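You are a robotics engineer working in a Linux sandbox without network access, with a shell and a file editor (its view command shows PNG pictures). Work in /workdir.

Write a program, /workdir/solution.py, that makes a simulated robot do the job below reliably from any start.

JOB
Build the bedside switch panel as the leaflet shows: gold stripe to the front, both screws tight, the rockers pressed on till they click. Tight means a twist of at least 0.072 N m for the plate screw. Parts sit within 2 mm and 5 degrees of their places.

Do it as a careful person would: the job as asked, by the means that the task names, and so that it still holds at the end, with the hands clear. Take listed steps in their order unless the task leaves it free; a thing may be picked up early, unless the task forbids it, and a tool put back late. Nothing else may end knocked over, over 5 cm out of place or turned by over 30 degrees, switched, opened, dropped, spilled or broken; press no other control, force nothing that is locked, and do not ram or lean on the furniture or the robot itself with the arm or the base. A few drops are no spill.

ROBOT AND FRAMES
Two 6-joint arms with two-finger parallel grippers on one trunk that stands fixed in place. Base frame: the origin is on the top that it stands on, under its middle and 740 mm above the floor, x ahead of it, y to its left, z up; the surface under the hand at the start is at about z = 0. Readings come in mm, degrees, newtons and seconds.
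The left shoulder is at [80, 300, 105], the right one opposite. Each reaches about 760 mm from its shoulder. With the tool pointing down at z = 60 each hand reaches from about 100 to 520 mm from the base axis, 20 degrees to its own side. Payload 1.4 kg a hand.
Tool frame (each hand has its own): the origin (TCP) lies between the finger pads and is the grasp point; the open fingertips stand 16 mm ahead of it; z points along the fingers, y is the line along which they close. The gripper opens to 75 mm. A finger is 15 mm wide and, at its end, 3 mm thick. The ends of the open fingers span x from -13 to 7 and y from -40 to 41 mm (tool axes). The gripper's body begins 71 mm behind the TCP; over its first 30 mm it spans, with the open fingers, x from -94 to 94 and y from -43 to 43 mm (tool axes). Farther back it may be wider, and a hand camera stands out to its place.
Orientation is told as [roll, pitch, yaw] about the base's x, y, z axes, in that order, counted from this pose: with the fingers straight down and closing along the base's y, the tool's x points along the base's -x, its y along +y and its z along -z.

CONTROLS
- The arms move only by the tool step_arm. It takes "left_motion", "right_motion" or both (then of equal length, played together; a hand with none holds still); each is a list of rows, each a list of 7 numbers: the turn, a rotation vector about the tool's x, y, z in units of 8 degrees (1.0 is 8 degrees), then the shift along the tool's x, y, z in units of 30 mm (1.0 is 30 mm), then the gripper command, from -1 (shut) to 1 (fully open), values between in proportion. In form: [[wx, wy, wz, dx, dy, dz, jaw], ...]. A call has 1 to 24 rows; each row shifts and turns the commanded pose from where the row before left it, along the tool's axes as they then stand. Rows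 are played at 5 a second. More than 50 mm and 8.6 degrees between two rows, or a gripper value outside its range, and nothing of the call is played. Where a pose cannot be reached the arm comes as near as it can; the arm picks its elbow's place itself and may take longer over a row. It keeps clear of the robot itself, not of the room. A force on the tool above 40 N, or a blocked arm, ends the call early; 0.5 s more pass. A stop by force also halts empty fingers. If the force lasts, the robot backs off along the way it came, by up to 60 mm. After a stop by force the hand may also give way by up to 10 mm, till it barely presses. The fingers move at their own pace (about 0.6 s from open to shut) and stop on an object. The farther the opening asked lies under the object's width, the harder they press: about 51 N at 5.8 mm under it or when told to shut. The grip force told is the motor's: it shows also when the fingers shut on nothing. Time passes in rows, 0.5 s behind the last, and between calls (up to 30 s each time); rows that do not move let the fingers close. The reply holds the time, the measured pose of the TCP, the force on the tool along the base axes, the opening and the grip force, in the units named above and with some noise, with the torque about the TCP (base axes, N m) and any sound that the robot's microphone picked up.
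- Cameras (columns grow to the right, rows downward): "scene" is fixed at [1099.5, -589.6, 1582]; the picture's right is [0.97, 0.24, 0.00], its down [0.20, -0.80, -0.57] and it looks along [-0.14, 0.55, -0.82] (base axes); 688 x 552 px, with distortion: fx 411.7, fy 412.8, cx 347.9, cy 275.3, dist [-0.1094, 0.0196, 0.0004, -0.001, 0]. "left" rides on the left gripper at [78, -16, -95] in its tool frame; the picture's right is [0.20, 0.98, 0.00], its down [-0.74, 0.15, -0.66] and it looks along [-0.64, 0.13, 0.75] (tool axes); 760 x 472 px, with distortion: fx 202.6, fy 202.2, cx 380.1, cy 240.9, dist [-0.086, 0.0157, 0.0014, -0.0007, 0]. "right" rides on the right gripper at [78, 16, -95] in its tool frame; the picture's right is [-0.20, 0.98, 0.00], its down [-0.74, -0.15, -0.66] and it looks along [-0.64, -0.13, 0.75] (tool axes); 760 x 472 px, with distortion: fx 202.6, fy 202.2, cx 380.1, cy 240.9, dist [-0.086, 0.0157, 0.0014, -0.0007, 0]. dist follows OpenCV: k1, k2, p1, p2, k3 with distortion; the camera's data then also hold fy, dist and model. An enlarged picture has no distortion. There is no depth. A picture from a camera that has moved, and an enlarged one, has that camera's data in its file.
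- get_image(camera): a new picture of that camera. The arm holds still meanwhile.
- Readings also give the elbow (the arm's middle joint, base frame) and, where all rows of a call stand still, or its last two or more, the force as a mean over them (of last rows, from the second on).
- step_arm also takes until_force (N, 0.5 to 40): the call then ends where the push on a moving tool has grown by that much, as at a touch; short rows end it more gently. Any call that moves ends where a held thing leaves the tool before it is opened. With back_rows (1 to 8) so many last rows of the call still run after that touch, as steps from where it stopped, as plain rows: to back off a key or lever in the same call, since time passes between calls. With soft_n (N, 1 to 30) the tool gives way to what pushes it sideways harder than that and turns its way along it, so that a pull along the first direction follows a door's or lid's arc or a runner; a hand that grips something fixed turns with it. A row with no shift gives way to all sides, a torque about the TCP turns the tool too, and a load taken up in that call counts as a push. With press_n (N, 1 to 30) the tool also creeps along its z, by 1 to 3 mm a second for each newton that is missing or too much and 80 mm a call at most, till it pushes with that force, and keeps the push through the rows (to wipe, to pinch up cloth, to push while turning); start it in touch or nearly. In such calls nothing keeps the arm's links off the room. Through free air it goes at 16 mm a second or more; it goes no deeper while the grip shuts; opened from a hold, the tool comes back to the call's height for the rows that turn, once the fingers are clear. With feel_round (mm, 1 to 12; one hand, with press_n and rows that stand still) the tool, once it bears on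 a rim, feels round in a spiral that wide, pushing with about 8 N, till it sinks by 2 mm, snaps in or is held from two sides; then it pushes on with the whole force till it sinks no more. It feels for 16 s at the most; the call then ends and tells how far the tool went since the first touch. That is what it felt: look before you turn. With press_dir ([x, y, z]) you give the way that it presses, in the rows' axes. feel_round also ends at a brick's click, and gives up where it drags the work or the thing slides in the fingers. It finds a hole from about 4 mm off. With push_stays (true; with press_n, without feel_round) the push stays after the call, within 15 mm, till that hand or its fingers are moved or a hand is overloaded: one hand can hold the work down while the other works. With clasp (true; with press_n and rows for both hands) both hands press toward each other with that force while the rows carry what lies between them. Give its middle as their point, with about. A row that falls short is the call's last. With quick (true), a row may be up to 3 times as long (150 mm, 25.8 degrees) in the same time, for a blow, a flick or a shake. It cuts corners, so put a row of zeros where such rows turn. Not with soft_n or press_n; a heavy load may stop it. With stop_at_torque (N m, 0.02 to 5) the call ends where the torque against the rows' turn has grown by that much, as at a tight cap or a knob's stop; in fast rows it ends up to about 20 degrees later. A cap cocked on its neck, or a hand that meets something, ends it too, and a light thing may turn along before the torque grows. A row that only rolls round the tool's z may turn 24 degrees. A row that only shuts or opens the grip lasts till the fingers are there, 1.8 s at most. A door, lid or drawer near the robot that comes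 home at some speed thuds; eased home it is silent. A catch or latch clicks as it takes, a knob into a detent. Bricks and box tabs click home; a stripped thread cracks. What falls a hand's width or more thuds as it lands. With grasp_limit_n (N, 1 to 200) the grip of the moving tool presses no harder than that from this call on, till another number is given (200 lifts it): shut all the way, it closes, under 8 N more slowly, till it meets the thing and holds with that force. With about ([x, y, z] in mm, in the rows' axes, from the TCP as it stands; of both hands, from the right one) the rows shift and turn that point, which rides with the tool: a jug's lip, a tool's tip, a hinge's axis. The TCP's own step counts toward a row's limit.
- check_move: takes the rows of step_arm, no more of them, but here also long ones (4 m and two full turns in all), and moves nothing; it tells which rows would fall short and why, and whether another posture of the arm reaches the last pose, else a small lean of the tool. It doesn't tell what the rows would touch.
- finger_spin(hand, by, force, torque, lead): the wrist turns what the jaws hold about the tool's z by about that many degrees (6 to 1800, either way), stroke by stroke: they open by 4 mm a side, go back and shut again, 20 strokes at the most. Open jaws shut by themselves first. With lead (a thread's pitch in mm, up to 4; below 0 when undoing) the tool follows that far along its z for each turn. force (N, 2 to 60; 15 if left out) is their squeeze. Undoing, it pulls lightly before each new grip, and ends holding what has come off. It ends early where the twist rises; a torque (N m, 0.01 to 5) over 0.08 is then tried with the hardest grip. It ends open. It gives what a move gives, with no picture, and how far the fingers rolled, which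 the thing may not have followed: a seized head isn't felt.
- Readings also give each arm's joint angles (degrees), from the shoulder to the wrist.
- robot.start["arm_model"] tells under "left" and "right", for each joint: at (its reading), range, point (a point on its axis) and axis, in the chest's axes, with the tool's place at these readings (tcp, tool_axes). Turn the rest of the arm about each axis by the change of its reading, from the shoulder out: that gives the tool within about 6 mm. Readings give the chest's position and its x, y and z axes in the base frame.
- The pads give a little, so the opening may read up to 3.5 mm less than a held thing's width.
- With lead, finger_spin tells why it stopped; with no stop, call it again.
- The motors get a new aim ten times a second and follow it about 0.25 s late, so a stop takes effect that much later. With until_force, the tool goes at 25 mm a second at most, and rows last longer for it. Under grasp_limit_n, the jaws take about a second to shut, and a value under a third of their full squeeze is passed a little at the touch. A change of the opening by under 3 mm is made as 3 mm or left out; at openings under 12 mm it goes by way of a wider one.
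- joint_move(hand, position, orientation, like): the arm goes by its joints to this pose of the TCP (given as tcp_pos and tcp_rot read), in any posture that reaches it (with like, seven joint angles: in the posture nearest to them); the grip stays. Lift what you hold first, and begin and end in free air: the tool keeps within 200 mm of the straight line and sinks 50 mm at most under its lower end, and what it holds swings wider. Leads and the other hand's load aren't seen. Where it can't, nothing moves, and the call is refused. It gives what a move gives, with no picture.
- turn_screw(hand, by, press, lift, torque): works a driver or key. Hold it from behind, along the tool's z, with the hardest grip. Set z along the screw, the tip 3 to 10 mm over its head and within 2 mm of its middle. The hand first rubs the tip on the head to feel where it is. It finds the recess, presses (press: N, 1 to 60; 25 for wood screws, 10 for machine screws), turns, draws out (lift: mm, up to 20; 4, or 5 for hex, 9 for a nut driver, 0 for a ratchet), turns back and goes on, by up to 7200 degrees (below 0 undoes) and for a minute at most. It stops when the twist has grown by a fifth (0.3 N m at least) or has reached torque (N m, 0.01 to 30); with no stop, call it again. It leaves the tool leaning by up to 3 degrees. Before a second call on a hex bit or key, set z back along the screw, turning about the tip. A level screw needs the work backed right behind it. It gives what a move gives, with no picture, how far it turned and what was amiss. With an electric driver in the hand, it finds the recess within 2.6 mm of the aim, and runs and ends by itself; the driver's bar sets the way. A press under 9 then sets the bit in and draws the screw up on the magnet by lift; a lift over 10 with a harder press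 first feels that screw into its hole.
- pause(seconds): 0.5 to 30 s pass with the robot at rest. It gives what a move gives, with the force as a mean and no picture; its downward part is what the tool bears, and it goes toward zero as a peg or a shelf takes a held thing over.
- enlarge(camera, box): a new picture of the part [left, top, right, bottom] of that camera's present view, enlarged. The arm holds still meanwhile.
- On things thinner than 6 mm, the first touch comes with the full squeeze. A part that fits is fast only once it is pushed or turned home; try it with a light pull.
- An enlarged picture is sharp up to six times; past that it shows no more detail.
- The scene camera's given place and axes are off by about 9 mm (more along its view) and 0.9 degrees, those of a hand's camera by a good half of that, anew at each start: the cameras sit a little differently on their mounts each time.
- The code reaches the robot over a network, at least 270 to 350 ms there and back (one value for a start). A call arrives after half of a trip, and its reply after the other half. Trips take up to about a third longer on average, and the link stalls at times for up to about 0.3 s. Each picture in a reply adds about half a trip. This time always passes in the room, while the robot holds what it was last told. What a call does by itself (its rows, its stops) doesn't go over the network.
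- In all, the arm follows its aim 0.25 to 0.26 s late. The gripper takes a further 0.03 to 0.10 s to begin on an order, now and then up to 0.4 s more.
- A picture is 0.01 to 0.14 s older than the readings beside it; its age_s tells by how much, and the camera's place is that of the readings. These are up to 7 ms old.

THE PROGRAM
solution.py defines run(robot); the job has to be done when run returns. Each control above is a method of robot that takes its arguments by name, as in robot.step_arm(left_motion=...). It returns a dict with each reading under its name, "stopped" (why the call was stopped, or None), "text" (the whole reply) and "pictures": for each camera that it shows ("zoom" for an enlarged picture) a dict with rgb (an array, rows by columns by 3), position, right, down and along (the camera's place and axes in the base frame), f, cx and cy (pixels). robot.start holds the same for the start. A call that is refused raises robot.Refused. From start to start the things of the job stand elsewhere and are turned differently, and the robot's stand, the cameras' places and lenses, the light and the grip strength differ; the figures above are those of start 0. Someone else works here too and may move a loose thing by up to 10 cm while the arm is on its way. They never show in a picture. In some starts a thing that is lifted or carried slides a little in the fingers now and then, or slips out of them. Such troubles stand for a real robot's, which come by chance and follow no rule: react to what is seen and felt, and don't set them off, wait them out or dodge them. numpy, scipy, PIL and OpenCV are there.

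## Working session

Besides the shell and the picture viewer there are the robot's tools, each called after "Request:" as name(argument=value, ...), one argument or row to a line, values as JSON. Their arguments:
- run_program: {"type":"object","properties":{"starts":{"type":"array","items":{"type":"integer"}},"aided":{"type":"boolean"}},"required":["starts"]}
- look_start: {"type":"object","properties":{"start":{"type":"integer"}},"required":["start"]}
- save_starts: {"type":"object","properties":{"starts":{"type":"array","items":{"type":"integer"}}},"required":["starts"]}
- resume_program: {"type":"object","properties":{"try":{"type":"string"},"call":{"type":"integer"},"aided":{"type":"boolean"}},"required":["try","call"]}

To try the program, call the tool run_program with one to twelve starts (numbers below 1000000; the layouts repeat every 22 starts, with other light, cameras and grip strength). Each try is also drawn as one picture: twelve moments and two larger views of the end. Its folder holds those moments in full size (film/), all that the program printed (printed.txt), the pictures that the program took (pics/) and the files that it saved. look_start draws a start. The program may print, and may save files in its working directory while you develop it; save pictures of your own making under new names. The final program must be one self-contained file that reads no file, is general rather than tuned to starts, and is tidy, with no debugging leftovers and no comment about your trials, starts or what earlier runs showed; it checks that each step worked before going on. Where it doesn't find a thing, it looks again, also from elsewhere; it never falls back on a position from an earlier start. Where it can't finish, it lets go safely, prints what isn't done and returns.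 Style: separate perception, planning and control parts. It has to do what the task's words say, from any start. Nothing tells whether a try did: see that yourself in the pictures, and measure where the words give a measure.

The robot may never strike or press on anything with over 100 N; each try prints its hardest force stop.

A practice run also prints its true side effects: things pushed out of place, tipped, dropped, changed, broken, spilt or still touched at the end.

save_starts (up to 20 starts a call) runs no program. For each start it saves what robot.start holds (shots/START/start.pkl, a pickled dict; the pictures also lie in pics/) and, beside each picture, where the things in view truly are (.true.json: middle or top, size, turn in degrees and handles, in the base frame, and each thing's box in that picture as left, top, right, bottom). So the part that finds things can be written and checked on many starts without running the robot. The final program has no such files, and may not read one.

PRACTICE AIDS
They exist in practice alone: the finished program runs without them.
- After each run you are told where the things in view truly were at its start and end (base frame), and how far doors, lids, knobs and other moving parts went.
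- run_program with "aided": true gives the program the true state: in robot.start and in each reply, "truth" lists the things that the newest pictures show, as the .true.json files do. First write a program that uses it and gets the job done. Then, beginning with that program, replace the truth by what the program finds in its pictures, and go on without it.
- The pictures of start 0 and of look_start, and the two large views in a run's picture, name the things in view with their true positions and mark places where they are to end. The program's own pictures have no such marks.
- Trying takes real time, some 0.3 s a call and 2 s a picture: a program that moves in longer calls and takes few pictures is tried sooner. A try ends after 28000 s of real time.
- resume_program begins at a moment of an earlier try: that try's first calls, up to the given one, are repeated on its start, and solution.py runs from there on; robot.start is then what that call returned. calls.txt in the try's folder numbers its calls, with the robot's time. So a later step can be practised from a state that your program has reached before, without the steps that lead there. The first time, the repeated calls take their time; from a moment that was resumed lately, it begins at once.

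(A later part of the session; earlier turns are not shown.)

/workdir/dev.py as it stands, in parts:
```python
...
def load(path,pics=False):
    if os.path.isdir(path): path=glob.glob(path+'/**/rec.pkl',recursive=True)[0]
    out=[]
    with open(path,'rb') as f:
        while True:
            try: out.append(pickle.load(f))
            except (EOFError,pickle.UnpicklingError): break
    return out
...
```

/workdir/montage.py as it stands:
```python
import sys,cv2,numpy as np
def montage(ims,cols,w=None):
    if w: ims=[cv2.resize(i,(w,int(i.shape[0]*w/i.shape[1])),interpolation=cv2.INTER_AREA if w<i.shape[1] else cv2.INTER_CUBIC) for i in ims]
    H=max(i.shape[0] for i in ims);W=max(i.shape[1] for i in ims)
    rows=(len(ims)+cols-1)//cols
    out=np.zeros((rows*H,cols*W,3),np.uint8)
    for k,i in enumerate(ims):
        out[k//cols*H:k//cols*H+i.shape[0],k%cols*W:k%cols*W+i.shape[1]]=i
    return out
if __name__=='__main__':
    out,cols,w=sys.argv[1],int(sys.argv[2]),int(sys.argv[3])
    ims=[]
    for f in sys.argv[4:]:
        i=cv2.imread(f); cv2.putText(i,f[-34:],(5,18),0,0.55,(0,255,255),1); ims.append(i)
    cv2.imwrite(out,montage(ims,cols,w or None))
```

```bash
cd /workdir; cat src/calib.py src/parts.py src/plan.py
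```

```text
class Calibration:
    """What one arm's readings leave out: joint offsets, give and play, the seat of the base and of the camera."""

    # Rows: offsets (deg), give (deg per N m), play with the motor's push, play with gravity, base, camera.
    MEAN = np.array([[0, 0, 0, 0, 0, 0], [0, 0.05, 0.04, 0.35, 0.3, 0.02], [-0.18, -0.06, -0.01, -0.03, -0.07, -0.07],
                     [0, 0, 0, 0.15, 0.12, 0.08], [0, 0, -1, 0, -0.8, 0], [0, 0, 0, 0, 0, 0]], float)
    SPREAD = np.array([[0.5, 0.6, 0.6, 3.0, 1.5, 2.0], [0.01, 0.02, 0.03, 0.12, 0.15, 0.1], [0.03] * 6,
                       [0.01, 0.01, 0.01, 0.15, 0.06, 0.05], [12, 5, 4, 0.2, 0.35, 0.05], [4, 4, 4, 0.6, 0.6, 0.6]])
    JITTER = np.array([0.07, 0.03, 0.03, 0.07, 0.05, 0.05])

    def __init__(self, kinematics, mount):
        self.kinematics, self.mount = kinematics, mount
        self.values = self.MEAN.copy()
        self.covariance = np.diag(self.SPREAD.ravel() ** 2)

    def terms(self, q, lag):
        load = self.kinematics.gravity(q)
        return np.array([np.ones(6), load, np.tanh(lag / 0.2), np.tanh(load / 0.05)])

    def error(self, q, lag):
        """True joint angles less the read ones; lag is how far the command leads each joint."""
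        return (self.terms(q, lag) * self.values[:4]).sum(0)

    @property
    def seat(self):
        foot = pose(self.kinematics.base)
        return foot @ from_twist(self.values[4]) @ inv(foot)

    @property
    def lens(self):
        """The camera's pose in the tool's frame."""
        return self.mount @ from_twist(self.values[5])

    def tool(self, q, lag=np.zeros(6)):
        return self.seat @ self.kinematics.forward(q + self.error(q, lag))

    def joints(self, T):
        """The joint readings that put the tool truly at T."""
        q = self.kinematics.inverse(inv(self.seat) @ T)[0]
        return q - self.error(q - self.values[0], np.zeros(6))

    def slopes(self, q, lag, point):
        """How a point that rides with the camera moves and turns with each of the 36 values."""
        terms, seat = self.terms(q, lag), self.seat
        pivots, axes, tool = self.kinematics.frames(q + (terms * self.values[:4]).sum(0))
        camera = seat @ tool @ self.lens
        joints = turning(apply(seat, pivots), axes @ seat[:3, :3].T, point)
        return np.hstack([joints * t for t in terms] + [moving(pose(self.kinematics.base), point), moving(camera, point)])

    def doubt(self, q, lag, point):
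        """Covariance of the pose of a thing at this point, as the camera would see it."""
        J = self.slopes(q, lag, point)
        return J @ self.covariance @ J.T + (J[:, :6] * self.JITTER ** 2) @ J[:, :6].T


def turning(pivots, axes, point):
    """Shift and turn (6 x n) at a point for one degree about each axis."""
    return np.hstack([np.cross(axes, point - pivots) * np.pi / 180, axes]).T


def moving(T, point):
    """Shift and turn (6 x 6) at a point for a millimetre along, and a degree about, each axis of T."""
    return np.hstack([np.vstack([T[:3, :3], np.zeros((3, 3))]), turning(T[:3, 3], T[:3, :3].T, point)])


class Survey:
    """Adjusts an arm's calibration, and the places of the things it has seen, to all of its sightings."""

    FLOOR = np.diag([0.2, 0.2, 0.2, 0.06, 0.06, 0.04]) ** 2
    LEVEL = np.array([300.0, 300.0, 0.15, 0.05, 0.05, 100.0])

    def __init__(self, calibration):
        self.calibration = calibration
        self.places, self.firsts, self.sightings, self.grips = {}, {}, [], []

    def add(self, key, level, shot, fit):
        """A thing that lies flat at this level, and has not moved since it got this key, was fitted in a shot."""
        if key not in self.places:
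            self.places[key] = self.firsts[key] = flat_pose(*fit.pose[:2, 3], level, yaw_of(fit.pose))
        self.sightings.append((key, shot.q, shot.lag, inv(shot.camera) @ fit.pose, fit.covariance))

    def add_fingers(self, lens, fit):
        """The fingers were fitted in the tool's frame, with the camera taken to sit at `lens`."""
        self.grips.append((inv(lens) @ fit.pose, fit.covariance + np.diag([0.3, 0.15, 0.3, 0.15, 0.3, 0.2]) ** 2))

    def adjust(self, rounds=3):
        c, keys = self.calibration, list(self.places)
        size = 36 + 6 * len(keys)
        for _ in range(rounds):
            weights = np.r_[c.SPREAD.ravel(), np.tile(self.LEVEL, len(keys))] ** -2.0
            away = np.concatenate([(c.values - c.MEAN).ravel()] + [difference(self.places[k], self.firsts[k]) for k in keys])
            normal, pull = np.diag(weights), -weights * away
            for columns, J, misfit, covariance in self.equations(keys):
                W = np.linalg.inv(covariance)
                W /= max(1.0, np.sqrt(misfit @ W @ misfit / 16.0))
                normal[np.ix_(columns, columns)] += J.T @ W @ J
                pull[columns] -= J.T @ W @ misfit
            covariance = np.linalg.solve(normal, np.eye(size))
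            step = covariance @ pull
            c.values, c.covariance = c.values + step[:36].reshape(6, 6), covariance[:36, :36]
            for i, key in enumerate(keys):
                self.places[key] = nudged(self.places[key], step[36 + 6 * i:42 + 6 * i])

    def equations(self, keys):
        c = self.calibration
        home = np.array([0.0, 25.0, 76.0, 79.0, 90.0, 0.0])
        at = c.tool(home)[:3, 3]
        yield np.arange(30), c.slopes(home, np.zeros(6), at)[:3, :30], at - c.kinematics.forward(home)[:3, 3], 9.0 * np.eye(3)
        for seen, covariance in self.grips:
            yield np.arange(30, 36), moving(c.lens, np.zeros(3)), twist(c.lens @ seen), covariance
        for key, q, lag, seen, covariance in self.sightings:
            T = c.tool(q, lag) @ c.lens @ seen
            J = c.slopes(q, lag, T[:3, 3])
            columns = np.r_[:36, 36 + 6 * keys.index(key) + np.arange(6)]
            noise = 4 * covariance + self.FLOOR + (J[:, :6] * c.JITTER ** 2) @ J[:, :6].T
            yield columns, np.hstack([J, -np.eye(6)]), difference(T, self.places[key]), noise


# ======================================================================================
# The things of the job (origin in the middle of the underside, front toward -y)
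# ======================================================================================

BOX_SIZE, WALL, FLOOR, LEDGE = np.array([269.0, 105.0, 47.0]), 3.8, 6.0, 39.8
GRID_TOP, COVER_TOP, FLANGE, MODULE_TOP = LEDGE + 5.0, 55.0, 17.5, 26.5
SLOTS = (-87.5, -62.5, -37.5, -12.5, 12.5, 37.5, 75.0)
SCREW_X, SCREW_LENGTH = 120.0, 26.0
TRAY_FLOOR, BATTENS = 4.0, 14.0


def box_shape():
    x, y, z = BOX_SIZE / (2, 2, 1)
    s = Shape().block((-x, x), (-y, y), (0, z), fillet=0.3, corner=1.7, filled=False).cuboid((-x, x), (-y, y), (0, FLOOR))
    s.rim((WALL - x, x - WALL), (WALL - y, y - WALL), z, out=-1)
    s.rim((WALL - x, x - WALL), (WALL - y, y - WALL), FLOOR, out=0, weight=0.4)
    s.block((-29.5, 29.5), (-13.5, 13.5), (FLOOR, 10.6), corner=1.5, foot=1, filled=False)
    s.rim((-26.5, 26.5), (-10.5, 10.5), 10.6, out=-1).rim((-26.5, 26.5), (-10.5, 10.5), FLOOR, out=0)
    for k in (-1, 1):
        s.cuboid((-x, x), (k * y, k * (y - WALL)), (0, z)).cuboid((k * x, k * (x - WALL)), (-y, y), (0, z))
        s.cuboid((-29.5, 29.5), (k * 10.5, k * 13.5), (FLOOR, 10.6)).cuboid((k * 26.5, k * 29.5), (-13.5, 13.5), (FLOOR, 10.6))
        s.block(sorted((k * 104, k * (x - 2))), (-30, 30), (FLOOR, LEDGE), foot=1)
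        s.circle((k * SCREW_X, 0, LEDGE), 2.7, out=-1)
        s.rod(k * 110, 19, (LEDGE + 0.5, LEDGE + 5), 3).circle((k * 110, 19, 46.7), 1.5, out=1, count=8)
    return s


def grid_shape():
    s = Shape().block((-128, 128), (-30, 30), (0, 5), fillet=0.3, corner=2, foot=1, filled=False)
    bars = (-100, -75, -50, -25, 0, 25, 50, 100)
    for a, b in zip(bars, bars[1:]):
        s.rim((a + 1.25, b - 1.25), (-20.5, 20.5), 5, Z, -1).rim((a + 1.25, b - 1.25), (-20.5, 20.5), 0, -Z, -1)
    for a in bars[1:-1]:
        s.cuboid((a - 1.25, a + 1.25), (-20.5, 20.5), (0, 5))
    for k in (-1, 1):
        s.cuboid((-128, 128), (k * 20.5, k * 30), (0, 5)).cuboid((k * 98.75, k * 128), (-30, 30), (0, 5))
        s.circle((k * SCREW_X, 0, 5), 3.4, out=-1).circle((k * 110, 19, 5), 3.6, out=-1)
    return s


def cover_shape():
    x, y = BOX_SIZE[:2] / 2
    s = Shape().block((-x, x), (-y, y), (0, 8), fillet=0.5, corner=3, foot=1, filled=False)
    s.rim((-100.75, 100.75), (-24.25, 24.25), 8, Z, -1).rim((-100.75, 100.75), (-24.25, 24.25), 0, -Z, -1)
    s.rim((-100.3, 100.3), (-42, -38), 8, out=0)
    for k in (-1, 1):
        s.cuboid((-x, x), (k * 24.25, k * y), (0, 8)).cuboid((k * 100.75, k * x), (-y, y), (0, 8))
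        s.circle((k * SCREW_X, 0, 8), 3.4, out=-1)
    return s


def terminal_shape():
    s = Shape().block((-26, 26), (-10, 10), (0, 20), fillet=0.5, foot=1)
    for k in range(-2, 3):
        s.circle((10 * k, 0, 20.1), 2.8)
    return s


def module_shape(half):
    s = Shape().block((1.2 - half, half - 1.2), (-20, 20), (0, FLANGE), corner=0.5, foot=0.6)
    s.block((-half, half), (-28, 28), (FLANGE, FLANGE + 1.5), foot=1)
    return s.block((-half, half), (-23.5, 23.5), (FLANGE + 1.5, MODULE_TOP), fillet=1, foot=0.5)


def switch_shape():
    return module_shape(12.2).block((-5, 5), (-8, 8), (MODULE_TOP, 30.4), fillet=0.8, foot=1)


def jack_shape():
    s, mouth = module_shape(12.2), [(-6, 4.5), (6, 4.5), (6, -4.4), (3, -4.4), (3, -6.8), (-3, -6.8), (-3, -4.4), (-6, -4.4)]
    for a, b in zip(mouth, mouth[1:] + mouth[:1]):
        s.line((*a, MODULE_TOP + 0.1), (*b, MODULE_TOP + 0.1), Z)
    return s


def socket_shape():
    return module_shape(24.7).circle((-9.5, 0, MODULE_TOP + 0.1), 2.6).circle((9.5, 0, MODULE_TOP + 0.1), 2.6)


def rocker_shape():
    return Shape().block((-11, 11), (-22, 22), (0, 11), fillet=1, foot=1)


def screw_shape():
    s = Shape().rod(0, 0, (1, 21), 2.4).rod(0, 0, (22.3, 25), 4.5, weight=2)
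    return s.circle((0, 0, 22), 4.5, -Z, 1).circle((0, 0, SCREW_LENGTH), 4.5, Z, 1, fillet=1)


def leaflet_shape():
    """The leaning leaflet with its two dark drawings; the origin lies under the middle of its lower edge."""
    board = Shape().rim((-210, 210), (0, 297), 0, out=0).cuboid((-210, 210), (0, 297), (-6, 0))
    board.rim((12.8, 188.4), (10.6, 78.2), 0, out=0, weight=2).rim((36, 165.6), (29.8, 59), 0, out=0, weight=2)
    drawing = [(-164, 39.4), (-52.8, 10.6), (-36.8, 41), (-37.2, 58.2), (-146.8, 85.8), (-163.2, 56.6)]
    for a, b in zip(drawing, drawing[1:] + drawing[:1]):
        board.line((*a, 0), (*b, 0), Z, weight=2)
    return Shape().add(board, pose((0, 0, 5.5), rot("x", 60)))


def hand_shape(width):
    """The gripper in its tool frame: the fingers' edges, and solids for the fingers and the body."""
    s = Shape()
    for k in (-1, 1):
        def at(x, y, z):
            return np.array([x, k * (width / 2 + y), z])
        ridge = [at(6, 3.92, 12), at(6, 8.1, -11.6), at(6, 17.84, -35)]
        for a, b in zip(ridge, ridge[1:]):
            out = unit(np.cross(b - a, X))
            s.line(a, b, X, unit(out * np.sign(out[1]) * k - 0.5 * X), 1.5)
        s.line(at(6.26, 0.6, 15.6), at(6.26, 2.0, 15.6), X, Z, weight=3)
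        s.line(at(-8.6, 0.2, 13), at(-33, 1.0, -15), -k * Y, unit(np.array([-1, 0, 0.7])))
        s.line(at(4, 0.2, 15.9), at(-7.6, 0.2, 15.9), -k * Y, Z)
        levels = [[at(6, 0, z), at(6, y, z), at(x, 0, z), at(x, 2.5, z)] for x, y, z in FINGER]
        for a, b in zip(levels, levels[1:]):
            s.solid(a + b)
    return s.cuboid((-94, 6), (-48, 48), (-101, -70))


FINGER = ((-7.5, 3.0, 15.7), (-30, 8.0, -12), (-74, 28.0, -58), (-88, 26.0, -70))


# ======================================================================================
# Planning: clearance, grasps and paths
# ======================================================================================


class Obstacles:
    """Blocks that the arm keeps clear of, and the table."""

    def __init__(self):
        self.backs, self.halves = np.zeros((0, 4, 4)), np.zeros((0, 3))

    def add(self, T, xs, ys, zs):
        span = np.array([xs, ys, zs], float)
        self.backs = np.concatenate([self.backs, [inv(T @ pose(span.mean(1)))]])
        self.halves = np.vstack([self.halves, np.ptp(span, axis=1) / 2])
        return self

    def distance(self, points):
        gap = points[:, 2].copy()
        if len(self.halves):
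            local = points @ self.backs[:, :3, :3].transpose(0, 2, 1) + self.backs[:, None, :3, 3]
            out = np.abs(local) - self.halves[:, None]
            gaps = np.sqrt((np.maximum(out, 0) ** 2).sum(2)) + np.minimum(out.max(2), 0)
            gap = np.minimum(gap, gaps.min(0))
        return gap


def spread(a, b, step):
    count = int(np.ceil(np.linalg.norm(np.subtract(b, a)) / step)) + 1
    return np.linspace(a, b, max(count, 2))


class Body:
    """An arm as a set of spheres, each with the room it should keep round it."""

    def __init__(self, kinematics):
        self.kinematics = kinematics
        finger = []
        for (x0, y0, z0), (x1, y1, z1) in zip(FINGER, FINGER[1:]):
            for t in np.linspace(0, 1, int((z0 - z1) / 7) + 1, endpoint=False):
                x, y, z = x0 + t * (x1 - x0), y0 + t * (y1 - y0), z0 + t * (z1 - z0)
                finger += [(6, 0, z), (x, 0, z), *spread((6, y, z), (x, 3, z), 14)]
        self.finger = np.array(finger)
        rail = [(x, y, -84, 15) for x in np.linspace(-80, -8, 5) for y in np.linspace(-36, 36, 5)]
        motor = [(-44, 0, z, 36) for z in (-115, -140, -166)]
        camera = [(78, -16 * kinematics.sign, -97, 20), (50, -10 * kinematics.sign, -112, 14), (20, 0, -120, 14)]
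        self.hand = np.array(rail + motor + camera, float)

    def spheres(self, q, width, load):
        pivots, _, tool = self.kinematics.frames(q)
        up = unit(np.cross(pivots[3] - pivots[2], np.cross(Z, pivots[3] - pivots[2])))
        links = np.vstack([np.linspace(pivots[1], pivots[2], 18), np.linspace(pivots[2] + 50 * up, pivots[3], 10),
                           np.linspace(pivots[3], pivots[4], 3)])
        fingers = np.vstack([(self.finger + (0, width / 2, 0)) * (1, k, 1) for k in (-1, 1)])
        points = np.vstack([links, apply(tool, np.vstack([self.hand[:, :3], fingers, load[:, :3]]))])
        depth = 15.7 - fingers[:, 2]
        return points, np.r_[np.full(len(links), 40.0), self.hand[:, 3] + 4, np.minimum(0.05 * depth, 3), load[:, 3]]

    def clearance(self, q, width, obstacles, load=np.zeros((0, 4)), seat=np.eye(4)):
        points, radii = self.spheres(q, width, load)
        return (obstacles.distance(apply(seat, points)) - radii).min()


def row_cost(kinematics, path):
    """Running length of a joint path, in millimetres of the tool, with a degree counted as five."""
    poses = [kinematics.forward(q) for q in path]
    steps = [twist(inv(a) @ b) for a, b in zip(poses, poses[1:])]
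    costs = [max(np.linalg.norm(v[:3]), 5 * np.linalg.norm(v[3:]), 2 * np.abs(b - a).max())
             for v, a, b in zip(steps, path, path[1:])]
    return np.r_[0, np.cumsum(costs)]


def between(a, b, step=2.0):
    """Joint angles along the straight way from a to b."""
    return np.linspace(a, b, int(np.abs((b - a) * (1, 1, 1, 0.6, 0.5, 0.3)).max() / step) + 2)


def find_way(start, goal, room):
    """Joint angles from start to goal, by way of other postures where needed; room(q) is the clearance at q."""
    spare = [min(room(start), 4.0) - 0.5, min(room(goal), 4.0) - 0.5]

    def free(a, b):
        way = between(a, b)
        for q in way[np.argsort(np.arange(len(way)) % 4, kind="stable")]:
            away = [np.abs(q - end).max() for end in (start, goal)]
            if room(q) < min(4.0, *(s + 0.3 * d for s, d in zip(spare, away))):
                return False
        return True

    if free(start, goal):
        return between(start, goal)
    dice, raised = np.random.default_rng(0), np.array([0, -1.0, 0, 0, 0, 0])
    detours = [[(start + goal) / 2 + raised * a + (0, 0, b, 0, 0, 0)] for a in (6, 12, 20, 30) for b in (0, a / 2, a)]
    detours += [[start + raised * a + (0, 0, b, 0, 0, 0), goal + raised * a + (0, 0, b, 0, 0, 0)]
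                for a in (5, 10, 18, 30, 45) for b in (0, a / 2, a)]
    for i in range(300):
        stops = [start + t * (goal - start) for t in sorted(dice.random(2))]
        detours.append([q + raised * 12 + dice.normal(size=6) * (6 + i / 15) for q in stops])
    for stops in detours:
        stops = [start] + [np.clip(q, Kinematics.LOW + (5, 5, 30, 5, 5, 5), Kinematics.HIGH - 5) for q in stops] + [goal]
        if all(room(q) > 4 for q in stops[1:-1]) and all(free(a, b) for a, b in zip(stops, stops[1:])):
            return np.vstack([between(a, b) for a, b in zip(stops, stops[1:])])
    return None
```

```bash
cd /workdir; cat src/devlog.py tmp/x0.py tmp/x1.py dev.py mk.sh py show.py vis.py; ls; ls runs
```

```text
import pickle as _pickle, os as _os
class Rec:
    """dev: wraps the robot and records all replies"""
    def __init__(self, robot):
        self._r = robot; self.start = robot.start; self.Refused = robot.Refused; self.n = 0
        self._f = open('rec.pkl', 'wb'); self._save('start', {}, robot.start)
    def _save(self, name, kw, r):
        d = dict(r)
        if d.get('pictures'):
            d['pictures'] = {c: {k: (cv2.imencode('.png', v, [cv2.IMWRITE_PNG_COMPRESSION, 1])[1] if k == 'rgb' else v) for k, v in p.items()} for c, p in d['pictures'].items()}
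        _pickle.dump((self.n, name, kw, d, time.time()), self._f); self._f.flush()
    def note(self, what, **kw):
        _pickle.dump((self.n, 'note:' + what, kw, {}, time.time()), self._f); self._f.flush()
    def __getattr__(self, name):
        def call(**kw):
            self.n += 1
            r = getattr(self._r, name)(**kw)
            self._save(name, kw, r)
            return r
        return call


def tpose(t): return flat_pose(t['centre'][0],t['centre'][1],t['foot_top_z'][0],t['yaw'])
def tool(p,yaw=0,lean=0,swing=0):
    return pose(p,rot('z',yaw)@rot('y',-lean)@rot('x',swing)@DOWN)
def quick_cal(robot,side,TR,ob):
    a=Arm(robot,side);sg=a.kinematics.sign;c=a.calibration;a.resume()
    p=a.tool[:3,3];a.glide(tool((p[0]+20,p[1],190),0,15),30);S=[]
    for T in (tool((430,sg*300,220),0,25),tool((430,sg*260,200),-sg*40,20),pose((470,sg*250,200),rot('y',-20)@rot('z',-sg*100)@DOWN),pose((490,sg*180,200),rot('z',-sg*20)@rot('y',-20)@rot('x',-sg*20)@rot('z',-sg*100)@DOWN)):
        a.travel(T,ob);S.append(a.look(None))
    for o in S: o.pictures[0].pose=c.lens;o.pictures[0].hidden_by=[]
    f=locate(hand_shape(75),np.eye(4),[o.pictures[0] for o in S],lattice(x=(9,3),y=(9,1.5),z=(9,3)),1.5,[5,5,5,.7,.7,.7])
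    a.survey.add_fingers(c.lens,f);a.survey.adjust()
    SH={'wall box':box_shape(),'grid frame':grid_shape(),'cover plate':cover_shape()}
    todo=[(0,'grid frame'),(1,'grid frame'),(1,'cover plate'),(0,'cover plate'),(2,'cover plate'),(2,'grid frame'),(3,'wall box'),(0,'wall box'),(1,'wall box')] if side=='right' else [(3,'wall box'),(0,'wall box'),(1,'wall box'),(2,'wall box')]
    for j,(i,name) in enumerate(todo):
        o=a.aim(S[i]);T=a.survey.places.get(name,TR[name])
        sd=np.sqrt(np.diag(c.doubt(o.q,o.lag,T[:3,3])))
        off=lattice(x=(27,3),y=(27,3),z=(16,4),yaw=(4,2),roll=(3,3),pitch=(3,3)) if j==0 else lattice(x=(15,2.5),y=(15,2.5),z=(6,3),yaw=(3,1.5))
        f=locate(SH[name],T,o.pictures,off,2.5,[20]*3+[5]*3 if j==0 else np.maximum(sd*2,[8,8,2,.5,.5,2]))
        if f.support>.45 and f.amount>25: a.survey.add(name,TR[name][2,3],o,f);a.survey.adjust()
    return a
def run(robot):
    robot=Rec(robot)
    TR={t['name']:tpose(t) for t in robot.start['truth']}
    ob=Obstacles().add(flat_pose(305,-12,0,92)@pose((0,0,5.5),rot('x',60)),(-225,225),(0,297),(-6,0)).add(TR['wall box'],(-135,135),(-53,53),(0,47))
    a=quick_cal(robot,'right',TR,ob)
    a.opening=0
    rng=np.random.default_rng(0)
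    # fine positioning
    for i in range(14):
        T=tool((430+rng.uniform(-40,40),-200+rng.uniform(-30,30),70),rng.uniform(-10,10),rng.uniform(5,25))
        a.travel(shifted(T,(0,0,30)),ob);a.glide(T);m=a.miss(T,np.array([0,0,25.]));n=robot.n
        ok=a.trim(T,(.3,.3,.6,.8,.8,.25),np.array([0,0,25.]),tries=8)
        robot.note('trim',before=m,after=a.miss(T,np.array([0,0,25.])),calls=robot.n-n,ok=ok,leads=a.leads.copy())
    # pressing
    for lean,yaw in ((0,0),(25,0),(0,90)):
        T=tool((420,-150,25),yaw,lean);a.travel(shifted(T,(0,0,60)),ob);a.glide(T)
        a.glide(shifted(T,(0,0,-11)),2);base=a.command;tip=np.array([0,0,15.])
        for F in (0,3,6,10,15,20,25,30,15,0):
            c=base+a.bias(np.array([0,0,-F]),tip)
            ok=a.send([(a.command+c)/2,c,c,c,c])
            robot.note('press',F=F,lean=lean,yaw=yaw,q=a.q,lag=a.lag,force=a.force,tool=a.tool,J=a.jacobian(tip),stopped=a.stopped)
            if not ok: print(a.stopped);break
        a.glide(shifted(T,(0,0,60)),15)
import pickle,glob,cv2,numpy as np,os
np.set_printoptions(precision=2,suppress=True,linewidth=190)
def load(path,pics=False):
    if os.path.isdir(path): path=glob.glob(path+'/**/rec.pkl',recursive=True)[0]
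    out=[]
    with open(path,'rb') as f:
        while True:
            try: out.append(pickle.load(f))
            except (EOFError,pickle.UnpicklingError): break
    return out
def pic(p):
    p=dict(p)
    if p['rgb'].ndim<3: p['rgb']=cv2.imdecode(p['rgb'],cv2.IMREAD_COLOR)
    return p
def save(name,rgb): cv2.imwrite(name,rgb[...,::-1])
def head(path):
    return open(path).read().split("\nif __name__")[0]
#!/bin/bash
cat "$@" > solution.py
#!/bin/bash
cd /workdir; PYTHONPATH=/workdir:$PYTHONPATH exec python3 "$@"
import sys
from dev import *
from montage import montage
def show(run,ns,cols=3,w=None,out='tmp/m1.png'):
    L={x[0]:x for x in load(run) if x[3].get('pictures')}
    ims=[]
    for n in ns:
        if n not in L: continue
        for c,p in L[n][3]['pictures'].items():
            i=pic(p)['rgb'][...,::-1].copy();cv2.putText(i,f'{n} {c}',(5,18),0,0.55,(0,255,255),1);ims.append(i)
    cv2.imwrite(out,montage(ims,cols,w))
if __name__=='__main__':
    show(sys.argv[1],[int(a) for a in sys.argv[4:]],int(sys.argv[2]),int(sys.argv[3]) or None)
from dev import *
from montage import montage
def draw(pic,items,scale=1,gamma=0.7):
    im=(255*(pic.rgb[...,::-1]/255.)**gamma).astype(np.uint8)
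    im=cv2.resize(im,None,fx=scale,fy=scale,interpolation=cv2.INTER_CUBIC) if scale!=1 else np.ascontiguousarray(im)
    for k,it in enumerate(items):
        t=it if not isinstance(it,tuple) else TRACE(it[0],it[1],pic,5.0,it[2] if len(it)>2 else ())
        col=[(0,255,0),(255,0,255),(0,255,255),(255,255,0),(0,0,255)][k%5]
        for u in t.uv: cv2.circle(im,tuple(np.round(((u+.5)*scale-.5)*16).astype(int)),14,col,-1,cv2.LINE_AA,4)
    return im
data
dev.py
mk.sh
montage.py
pics
py
runs
shots
show.py
solution.py
src
start0
tmp
vis.py
002_start1
003_start1
004_start1
004_start14
004_start19
004_start3
004_start6
004_start7
005_start1
006_start1
007_start1
008_start1
008_start3
008_start7
009_start0
009_start1
009_start2
009_start3
009_start4
009_start5
009_start6
009_start7
009_start8
009_start9
010_start1
010_start3
010_start6
011_start1
011_start3
012_start1
```

View /workdir/start0/pics/000_scene.png

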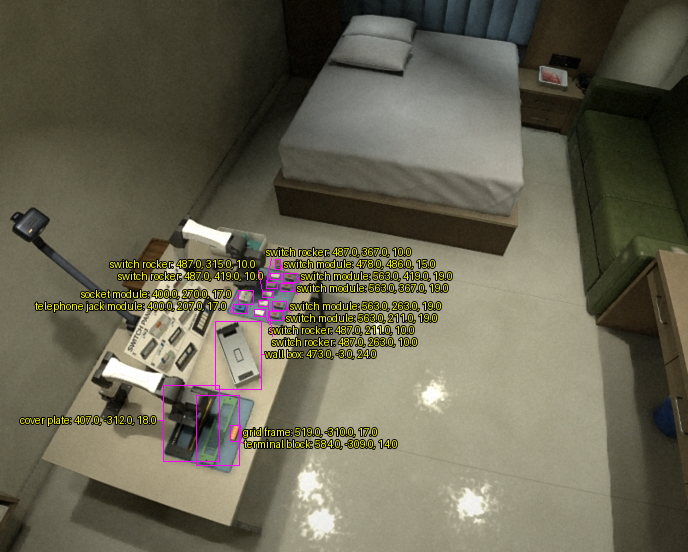

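```bash
cd /workdir; ./py show.py runs/009_start1 2 740 $(seq 1 40) ; ls shots/1 shots/1/*; cat tmp/s9.py tmp/l2.py
```

```text
shots/1/start.pkl

shots/1:
pics
start.pkl

shots/1/pics:
000_left.json
000_left.png
000_left.true.json
000_right.json
000_right.png
000_right.true.json
000_scene.json
000_scene.png
000_scene.true.json
import sys,pickle
for f in ('geom','vision','parts','calib'): exec(open(f'src/{f}.py').read())
from dev import *
import vis; vis.TRACE=Trace
from vis import draw,montage
def cmds(L):
    cmd={};out={}
    for n,name,kw,r,_ in L:
        if name=='joint_move': cmd[kw['hand']]=reading_pose(kw['position'],kw['orientation'])
        if name=='step_arm':
            for s in ('left','right'):
                for row in kw.get(s+'_motion',[]): cmd[s]=cmd[s]@pose(np.array(row[3:6])*30,from_rotvec(np.array(row[:3])*8))
        out[n]=dict(cmd)
    return out
class O: pass
def truth(st):
    import json
    T={}
    for c in ('scene','left','right'):
        for t in json.load(open(f'shots/{st}/pics/000_{c}.true.json'))['things']: T[t['name'],tuple(t['centre'])]=t
    return list(T.values())
def tpose(t): return flat_pose(t['centre'][0],t['centre'][1],t['foot_top_z'][0],t['yaw'])
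def shots9(st):
    L=load(f'runs/009_start{st}');C=cmds(L);out={}
    for side in ('right','left'):
        k=Kinematics(side);r0=L[0][3]
        M=inv(reading_pose(r0[side+'_tcp_pos'],r0[side+'_tcp_rot']))@Picture(pic(r0['pictures'][side])).told
        c=Calibration(k,M);S=[]
        for x in L:
            if x[1]=='get_image' and x[2]['camera']==side:
                o=O();o.pic=Picture(pic(x[3]['pictures'][side]));o.q=k.inverse(o.pic.told@inv(M))[0];o.lag=k.inverse(C[x[0]][side])[0]-o.q;o.n=x[0];S.append(o)
        out[side]=c,S
    return out
H75=hand_shape(75)
def aim(c,o):
    tool=c.tool(o.q,o.lag);o.camera=o.pic.pose=tool@c.lens;o.pic.hidden_by=[(H75,tool)]
SH={'wall box':box_shape(),'grid frame':grid_shape(),'cover plate':cover_shape()}
def calibrate(st,verbose=False):
    A=shots9(st);TR={t['name']:tpose(t) for t in truth(st)}
    for side,(c,S) in A.items():
        sv=Survey(c)
        for o in S: o.pic.pose=c.lens;o.pic.hidden_by=[]
        f=locate(H75,np.eye(4),[o.pic for o in S],lattice(x=(9,3),y=(9,1.5),z=(9,3)),1.5,[5,5,5,.7,.7,.7])
        sv.add_fingers(c.lens,f);sv.adjust()
        todo=[(0,'grid frame'),(1,'grid frame'),(1,'cover plate'),(0,'cover plate'),(2,'cover plate'),(2,'grid frame'),(4,'wall box'),(3,'wall box'),(0,'wall box'),(1,'wall box')] if side=='right' else [(4,'wall box'),(3,'wall box'),(0,'wall box'),(1,'wall box'),(2,'wall box')]
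        for j,(i,name) in enumerate(todo):
            o=S[i];aim(c,o);T=sv.places.get(name,TR[name])
            sd=np.sqrt(np.diag(c.doubt(o.q,o.lag,T[:3,3])))
            off=lattice(x=(27,3),y=(27,3),z=(16,4),yaw=(4,2),roll=(3,3),pitch=(3,3)) if j==0 else lattice(x=(15,2.5),y=(15,2.5),z=(6,3),yaw=(3,1.5))
            f=locate(SH[name],T,[o.pic],off,2.5,[20]*3+[5]*3 if j==0 else np.maximum(sd*2,[8,8,2,.5,.5,2]))
            if verbose: print(st,side,i,name,'sd',sd,round(f.support,2),round(f.amount),difference(f.pose,T))
            if f.support>.45 and f.amount>25: sv.add(name,TR[name][2,3],o,f);sv.adjust()
        if verbose: print(side,{k:difference(T,TR[k])[[0,1,5]] for k,T in sv.places.items()},c.values[0])
        for o in S: aim(c,o)
    return A
if __name__=='__main__':
    for st in sys.argv[1:]:
        A=calibrate(st,len(sys.argv)<4)
        pickle.dump({s:(c.values,c.covariance) for s,(c,S) in A.items()},open(f'data/cal9_{st}.pkl','wb'))
from dev import head;exec(head('tmp/s9.py'))
def load9(st):
    A=shots9(st);V=pickle.load(open(f'data/cal9_{st}.pkl','rb'))
    for s,(c,S) in A.items():
        c.values,c.covariance=V[s]
        for o in S: aim(c,o)
    return A
def leaf(W,H,lean,part):
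    u=np.array([0,np.cos(np.radians(lean)),np.sin(np.radians(lean))]);n=np.cross(X,u)
    s=Shape();P=lambda a,b:a*X+b*u
    if part==0: s.line(P(-W/2,0),P(W/2,0),n)
    for k in (-1,1):
        if part in(0,k): s.line(P(k*W/2,0),P(k*W/2,H),n)
    if part==0: s.line(P(-W/2,H),P(W/2,H),n)
    return s
if __name__=='__main__':
  ims=[]
  for st in range(10):
    A=load9(st);P=[o.pic for s in A for o in A[s][1][1:]]
    best=None
    for W in (420,426,432,438):
        s=leaf(W,306,60,0)
        f=locate(s,flat_pose(295,0,3,90),P,lattice(x=(40,4),y=(60,4),yaw=(6,1.5)),3,[50,50,3,3,3,5])
        if best is None or f.support>best[0].support: best=f,W,s
    f,W,s=best
    print(st,W,round(f.support,2),difference(f.pose,flat_pose(0,0,0,90)))
    if st in(0,7): ims+=[draw(p,[(s,f.pose)],gamma=1) for p in (P[0],P[2],P[5],P[7])]
  cv2.imwrite('tmp/m1.png',montage(ims,4,450))
```

View /workdir/tmp/m1.png

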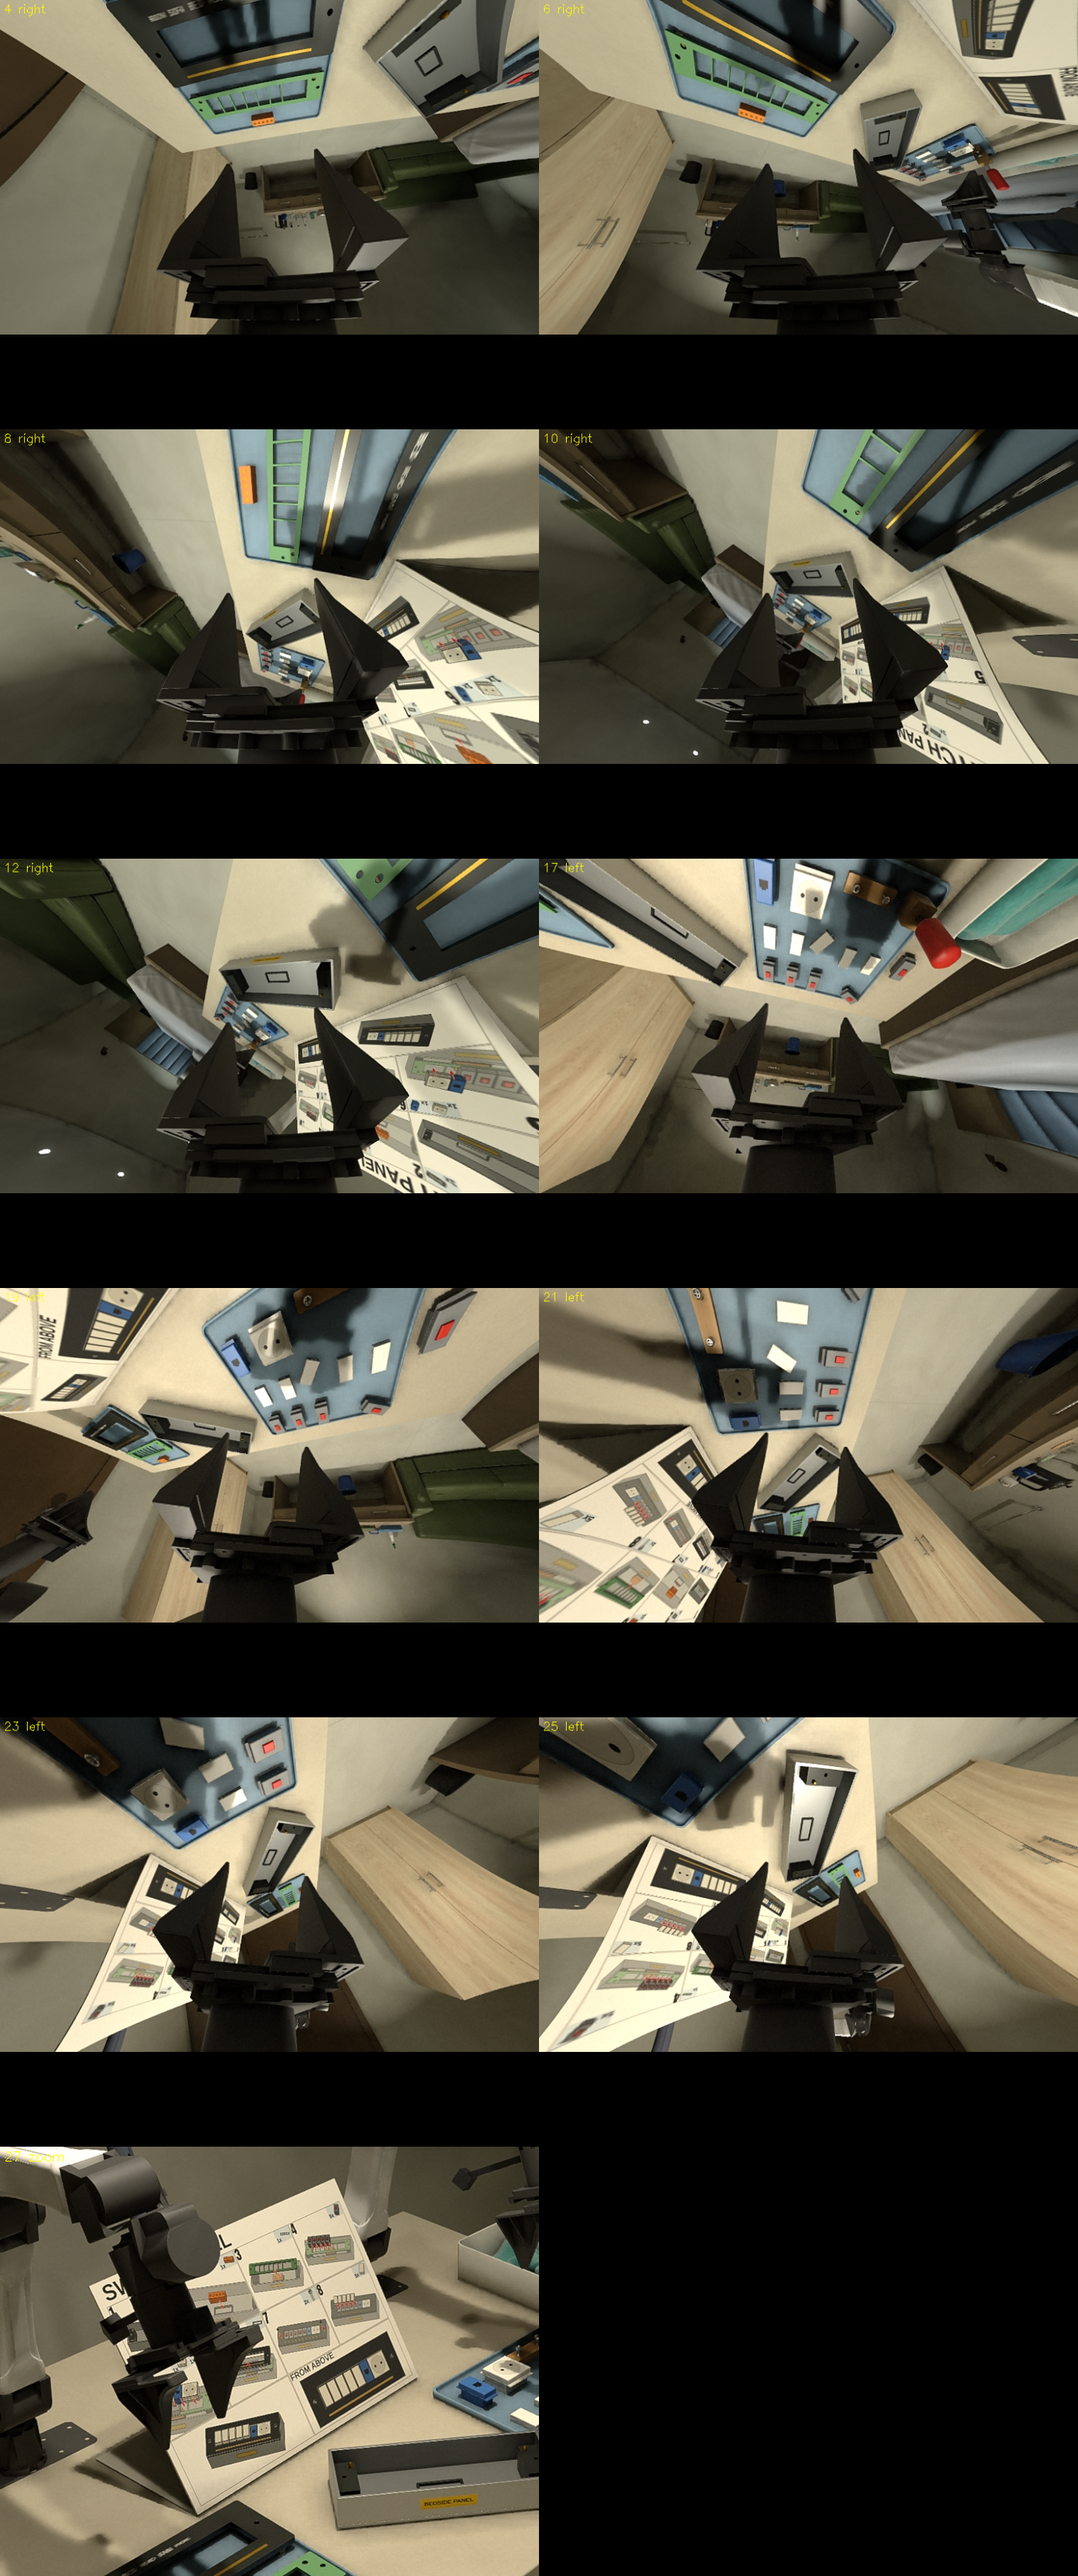

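```bash
cd /workdir
python3 - <<'E'
import json
for c in ('scene','left','right'):
    d=json.load(open(f'/workdir/shots/1/pics/000_{c}.true.json'))
    if c=='scene':
        print({k:v for k,v in d.items() if k!='things'})
        for t in d['things']: print({k:v for k,v in t.items() if k!='box'})
E
cat tmp/g1.py | head -40
```

```text
{'time_s': 0.0}
{'name': 'wall box', 'centre': [504.0, 17.0, 24.0], 'size': [269.0, 105.0, 47.0], 'yaw': 52.0, 'tilt': 0, 'foot_top_z': [0.0, 47.0]}
{'name': 'grid frame', 'centre': [515.0, -316.0, 17.0], 'size': [256.0, 60.0, 5.0], 'yaw': 90.0, 'tilt': 0, 'foot_top_z': [14.0, 19.0]}
{'name': 'switch module', 'centre': [563.0, 211.0, 19.0], 'size': [24.0, 56.0, 30.0], 'yaw': 90.0, 'tilt': 0, 'foot_top_z': [4.0, 35.0]}
{'name': 'switch module', 'centre': [563.0, 263.0, 19.0], 'size': [24.0, 56.0, 30.0], 'yaw': 90.0, 'tilt': 0, 'foot_top_z': [4.0, 35.0]}
{'name': 'cover plate', 'centre': [403.0, -316.0, 18.0], 'size': [269.0, 105.0, 8.0], 'yaw': 90.0, 'tilt': 0, 'foot_top_z': [14.0, 22.0]}
{'name': 'switch module', 'centre': [563.0, 315.0, 19.0], 'size': [24.0, 56.0, 30.0], 'yaw': 90.0, 'tilt': 0, 'foot_top_z': [4.0, 35.0]}
{'name': 'switch module', 'centre': [581.0, 418.0, 19.0], 'size': [24.0, 56.0, 30.0], 'yaw': -30.0, 'tilt': 0, 'foot_top_z': [4.0, 35.0]}
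{'name': 'switch module', 'centre': [469.0, 481.0, 15.0], 'size': [24.0, 56.0, 30.0], 'yaw': -89.0, 'tilt': 0, 'foot_top_z': [0.0, 31.0]}
{'name': 'terminal block', 'centre': [580.0, -316.0, 14.0], 'size': [52.0, 20.0, 20.0], 'yaw': 90.0, 'tilt': 0, 'foot_top_z': [4.0, 24.0]}
{'name': 'telephone jack module', 'centre': [400.0, 207.0, 17.0], 'size': [24.0, 56.0, 26.0], 'yaw': 90.0, 'tilt': 0, 'foot_top_z': [4.0, 31.0]}
{'name': 'socket module', 'centre': [400.0, 270.0, 17.0], 'size': [49.0, 56.0, 26.0], 'yaw': 90.0, 'tilt': 0, 'foot_top_z': [4.0, 31.0]}
{'name': 'switch rocker', 'centre': [487.0, 211.0, 10.0], 'size': [22.0, 44.0, 11.0], 'yaw': 90.0, 'tilt': 0, 'foot_top_z': [4.0, 15.0]}
{'name': 'switch rocker', 'centre': [487.0, 419.0, 10.0], 'size': [22.0, 44.0, 11.0], 'yaw': 90.0, 'tilt': 0, 'foot_top_z': [4.0, 15.0]}
{'name': 'switch rocker', 'centre': [487.0, 263.0, 10.0], 'size': [22.0, 44.0, 11.0], 'yaw': 90.0, 'tilt': 0, 'foot_top_z': [4.0, 15.0]}
{'name': 'switch rocker', 'centre': [471.0, 308.0, 10.0], 'size': [22.0, 44.0, 11.0], 'yaw': 59.0, 'tilt': 0, 'foot_top_z': [4.0, 15.0]}
{'name': 'switch rocker', 'centre': [487.0, 367.0, 10.0], 'size': [22.0, 44.0, 11.0], 'yaw': 90.0, 'tilt': 0, 'foot_top_z': [4.0, 15.0]}
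import sys,pickle
for f in ('geom','vision','parts','calib','plan'): exec(open(f'src/{f}.py').read())
from dev import *
LF=pickle.load(open('data/leaf.pkl','rb'))
def leafobs(T): return Obstacles().add(T@pose((0,0,5.5),rot('x',60)),(-210,210),(0,297),(-6,0))
K={s:Kinematics(s) for s in('left','right')};B={s:Body(K[s]) for s in K}
def ok(side,T,ob,w,rise=25):
    for dz in (0,rise):
        Tz=shifted(T,(0,0,dz))
        if K[side].margin(Tz)<3: return False
        if B[side].clearance(K[side].inverse(Tz)[0],w,ob)<0: return False
    return True
if __name__=='__main__':
  # least tilt (any yaw, tilt about closing axis) that reaches TCP z=70, left arm
  for st in (3,0):
    ob=leafobs(LF[st]);print('leaflet',st)
    ys=range(180,-141,-20);print('    '+''.join(f'{y:5d}' for y in ys))
    for x in range(340,581,30):
        row=''
        for y in ys:
            r='    .'
            for t in (0,10,20,30,40,50):
                if any(ok('left',pose((x,y,70),rot('z',yaw)@rot('y',s*t)@DOWN),ob,30) for yaw in range(-180,180,15) for s in ((1,-1) if t else (1,))): r=f'{t:5d}';break
            row+=r
        print(x,row)
```

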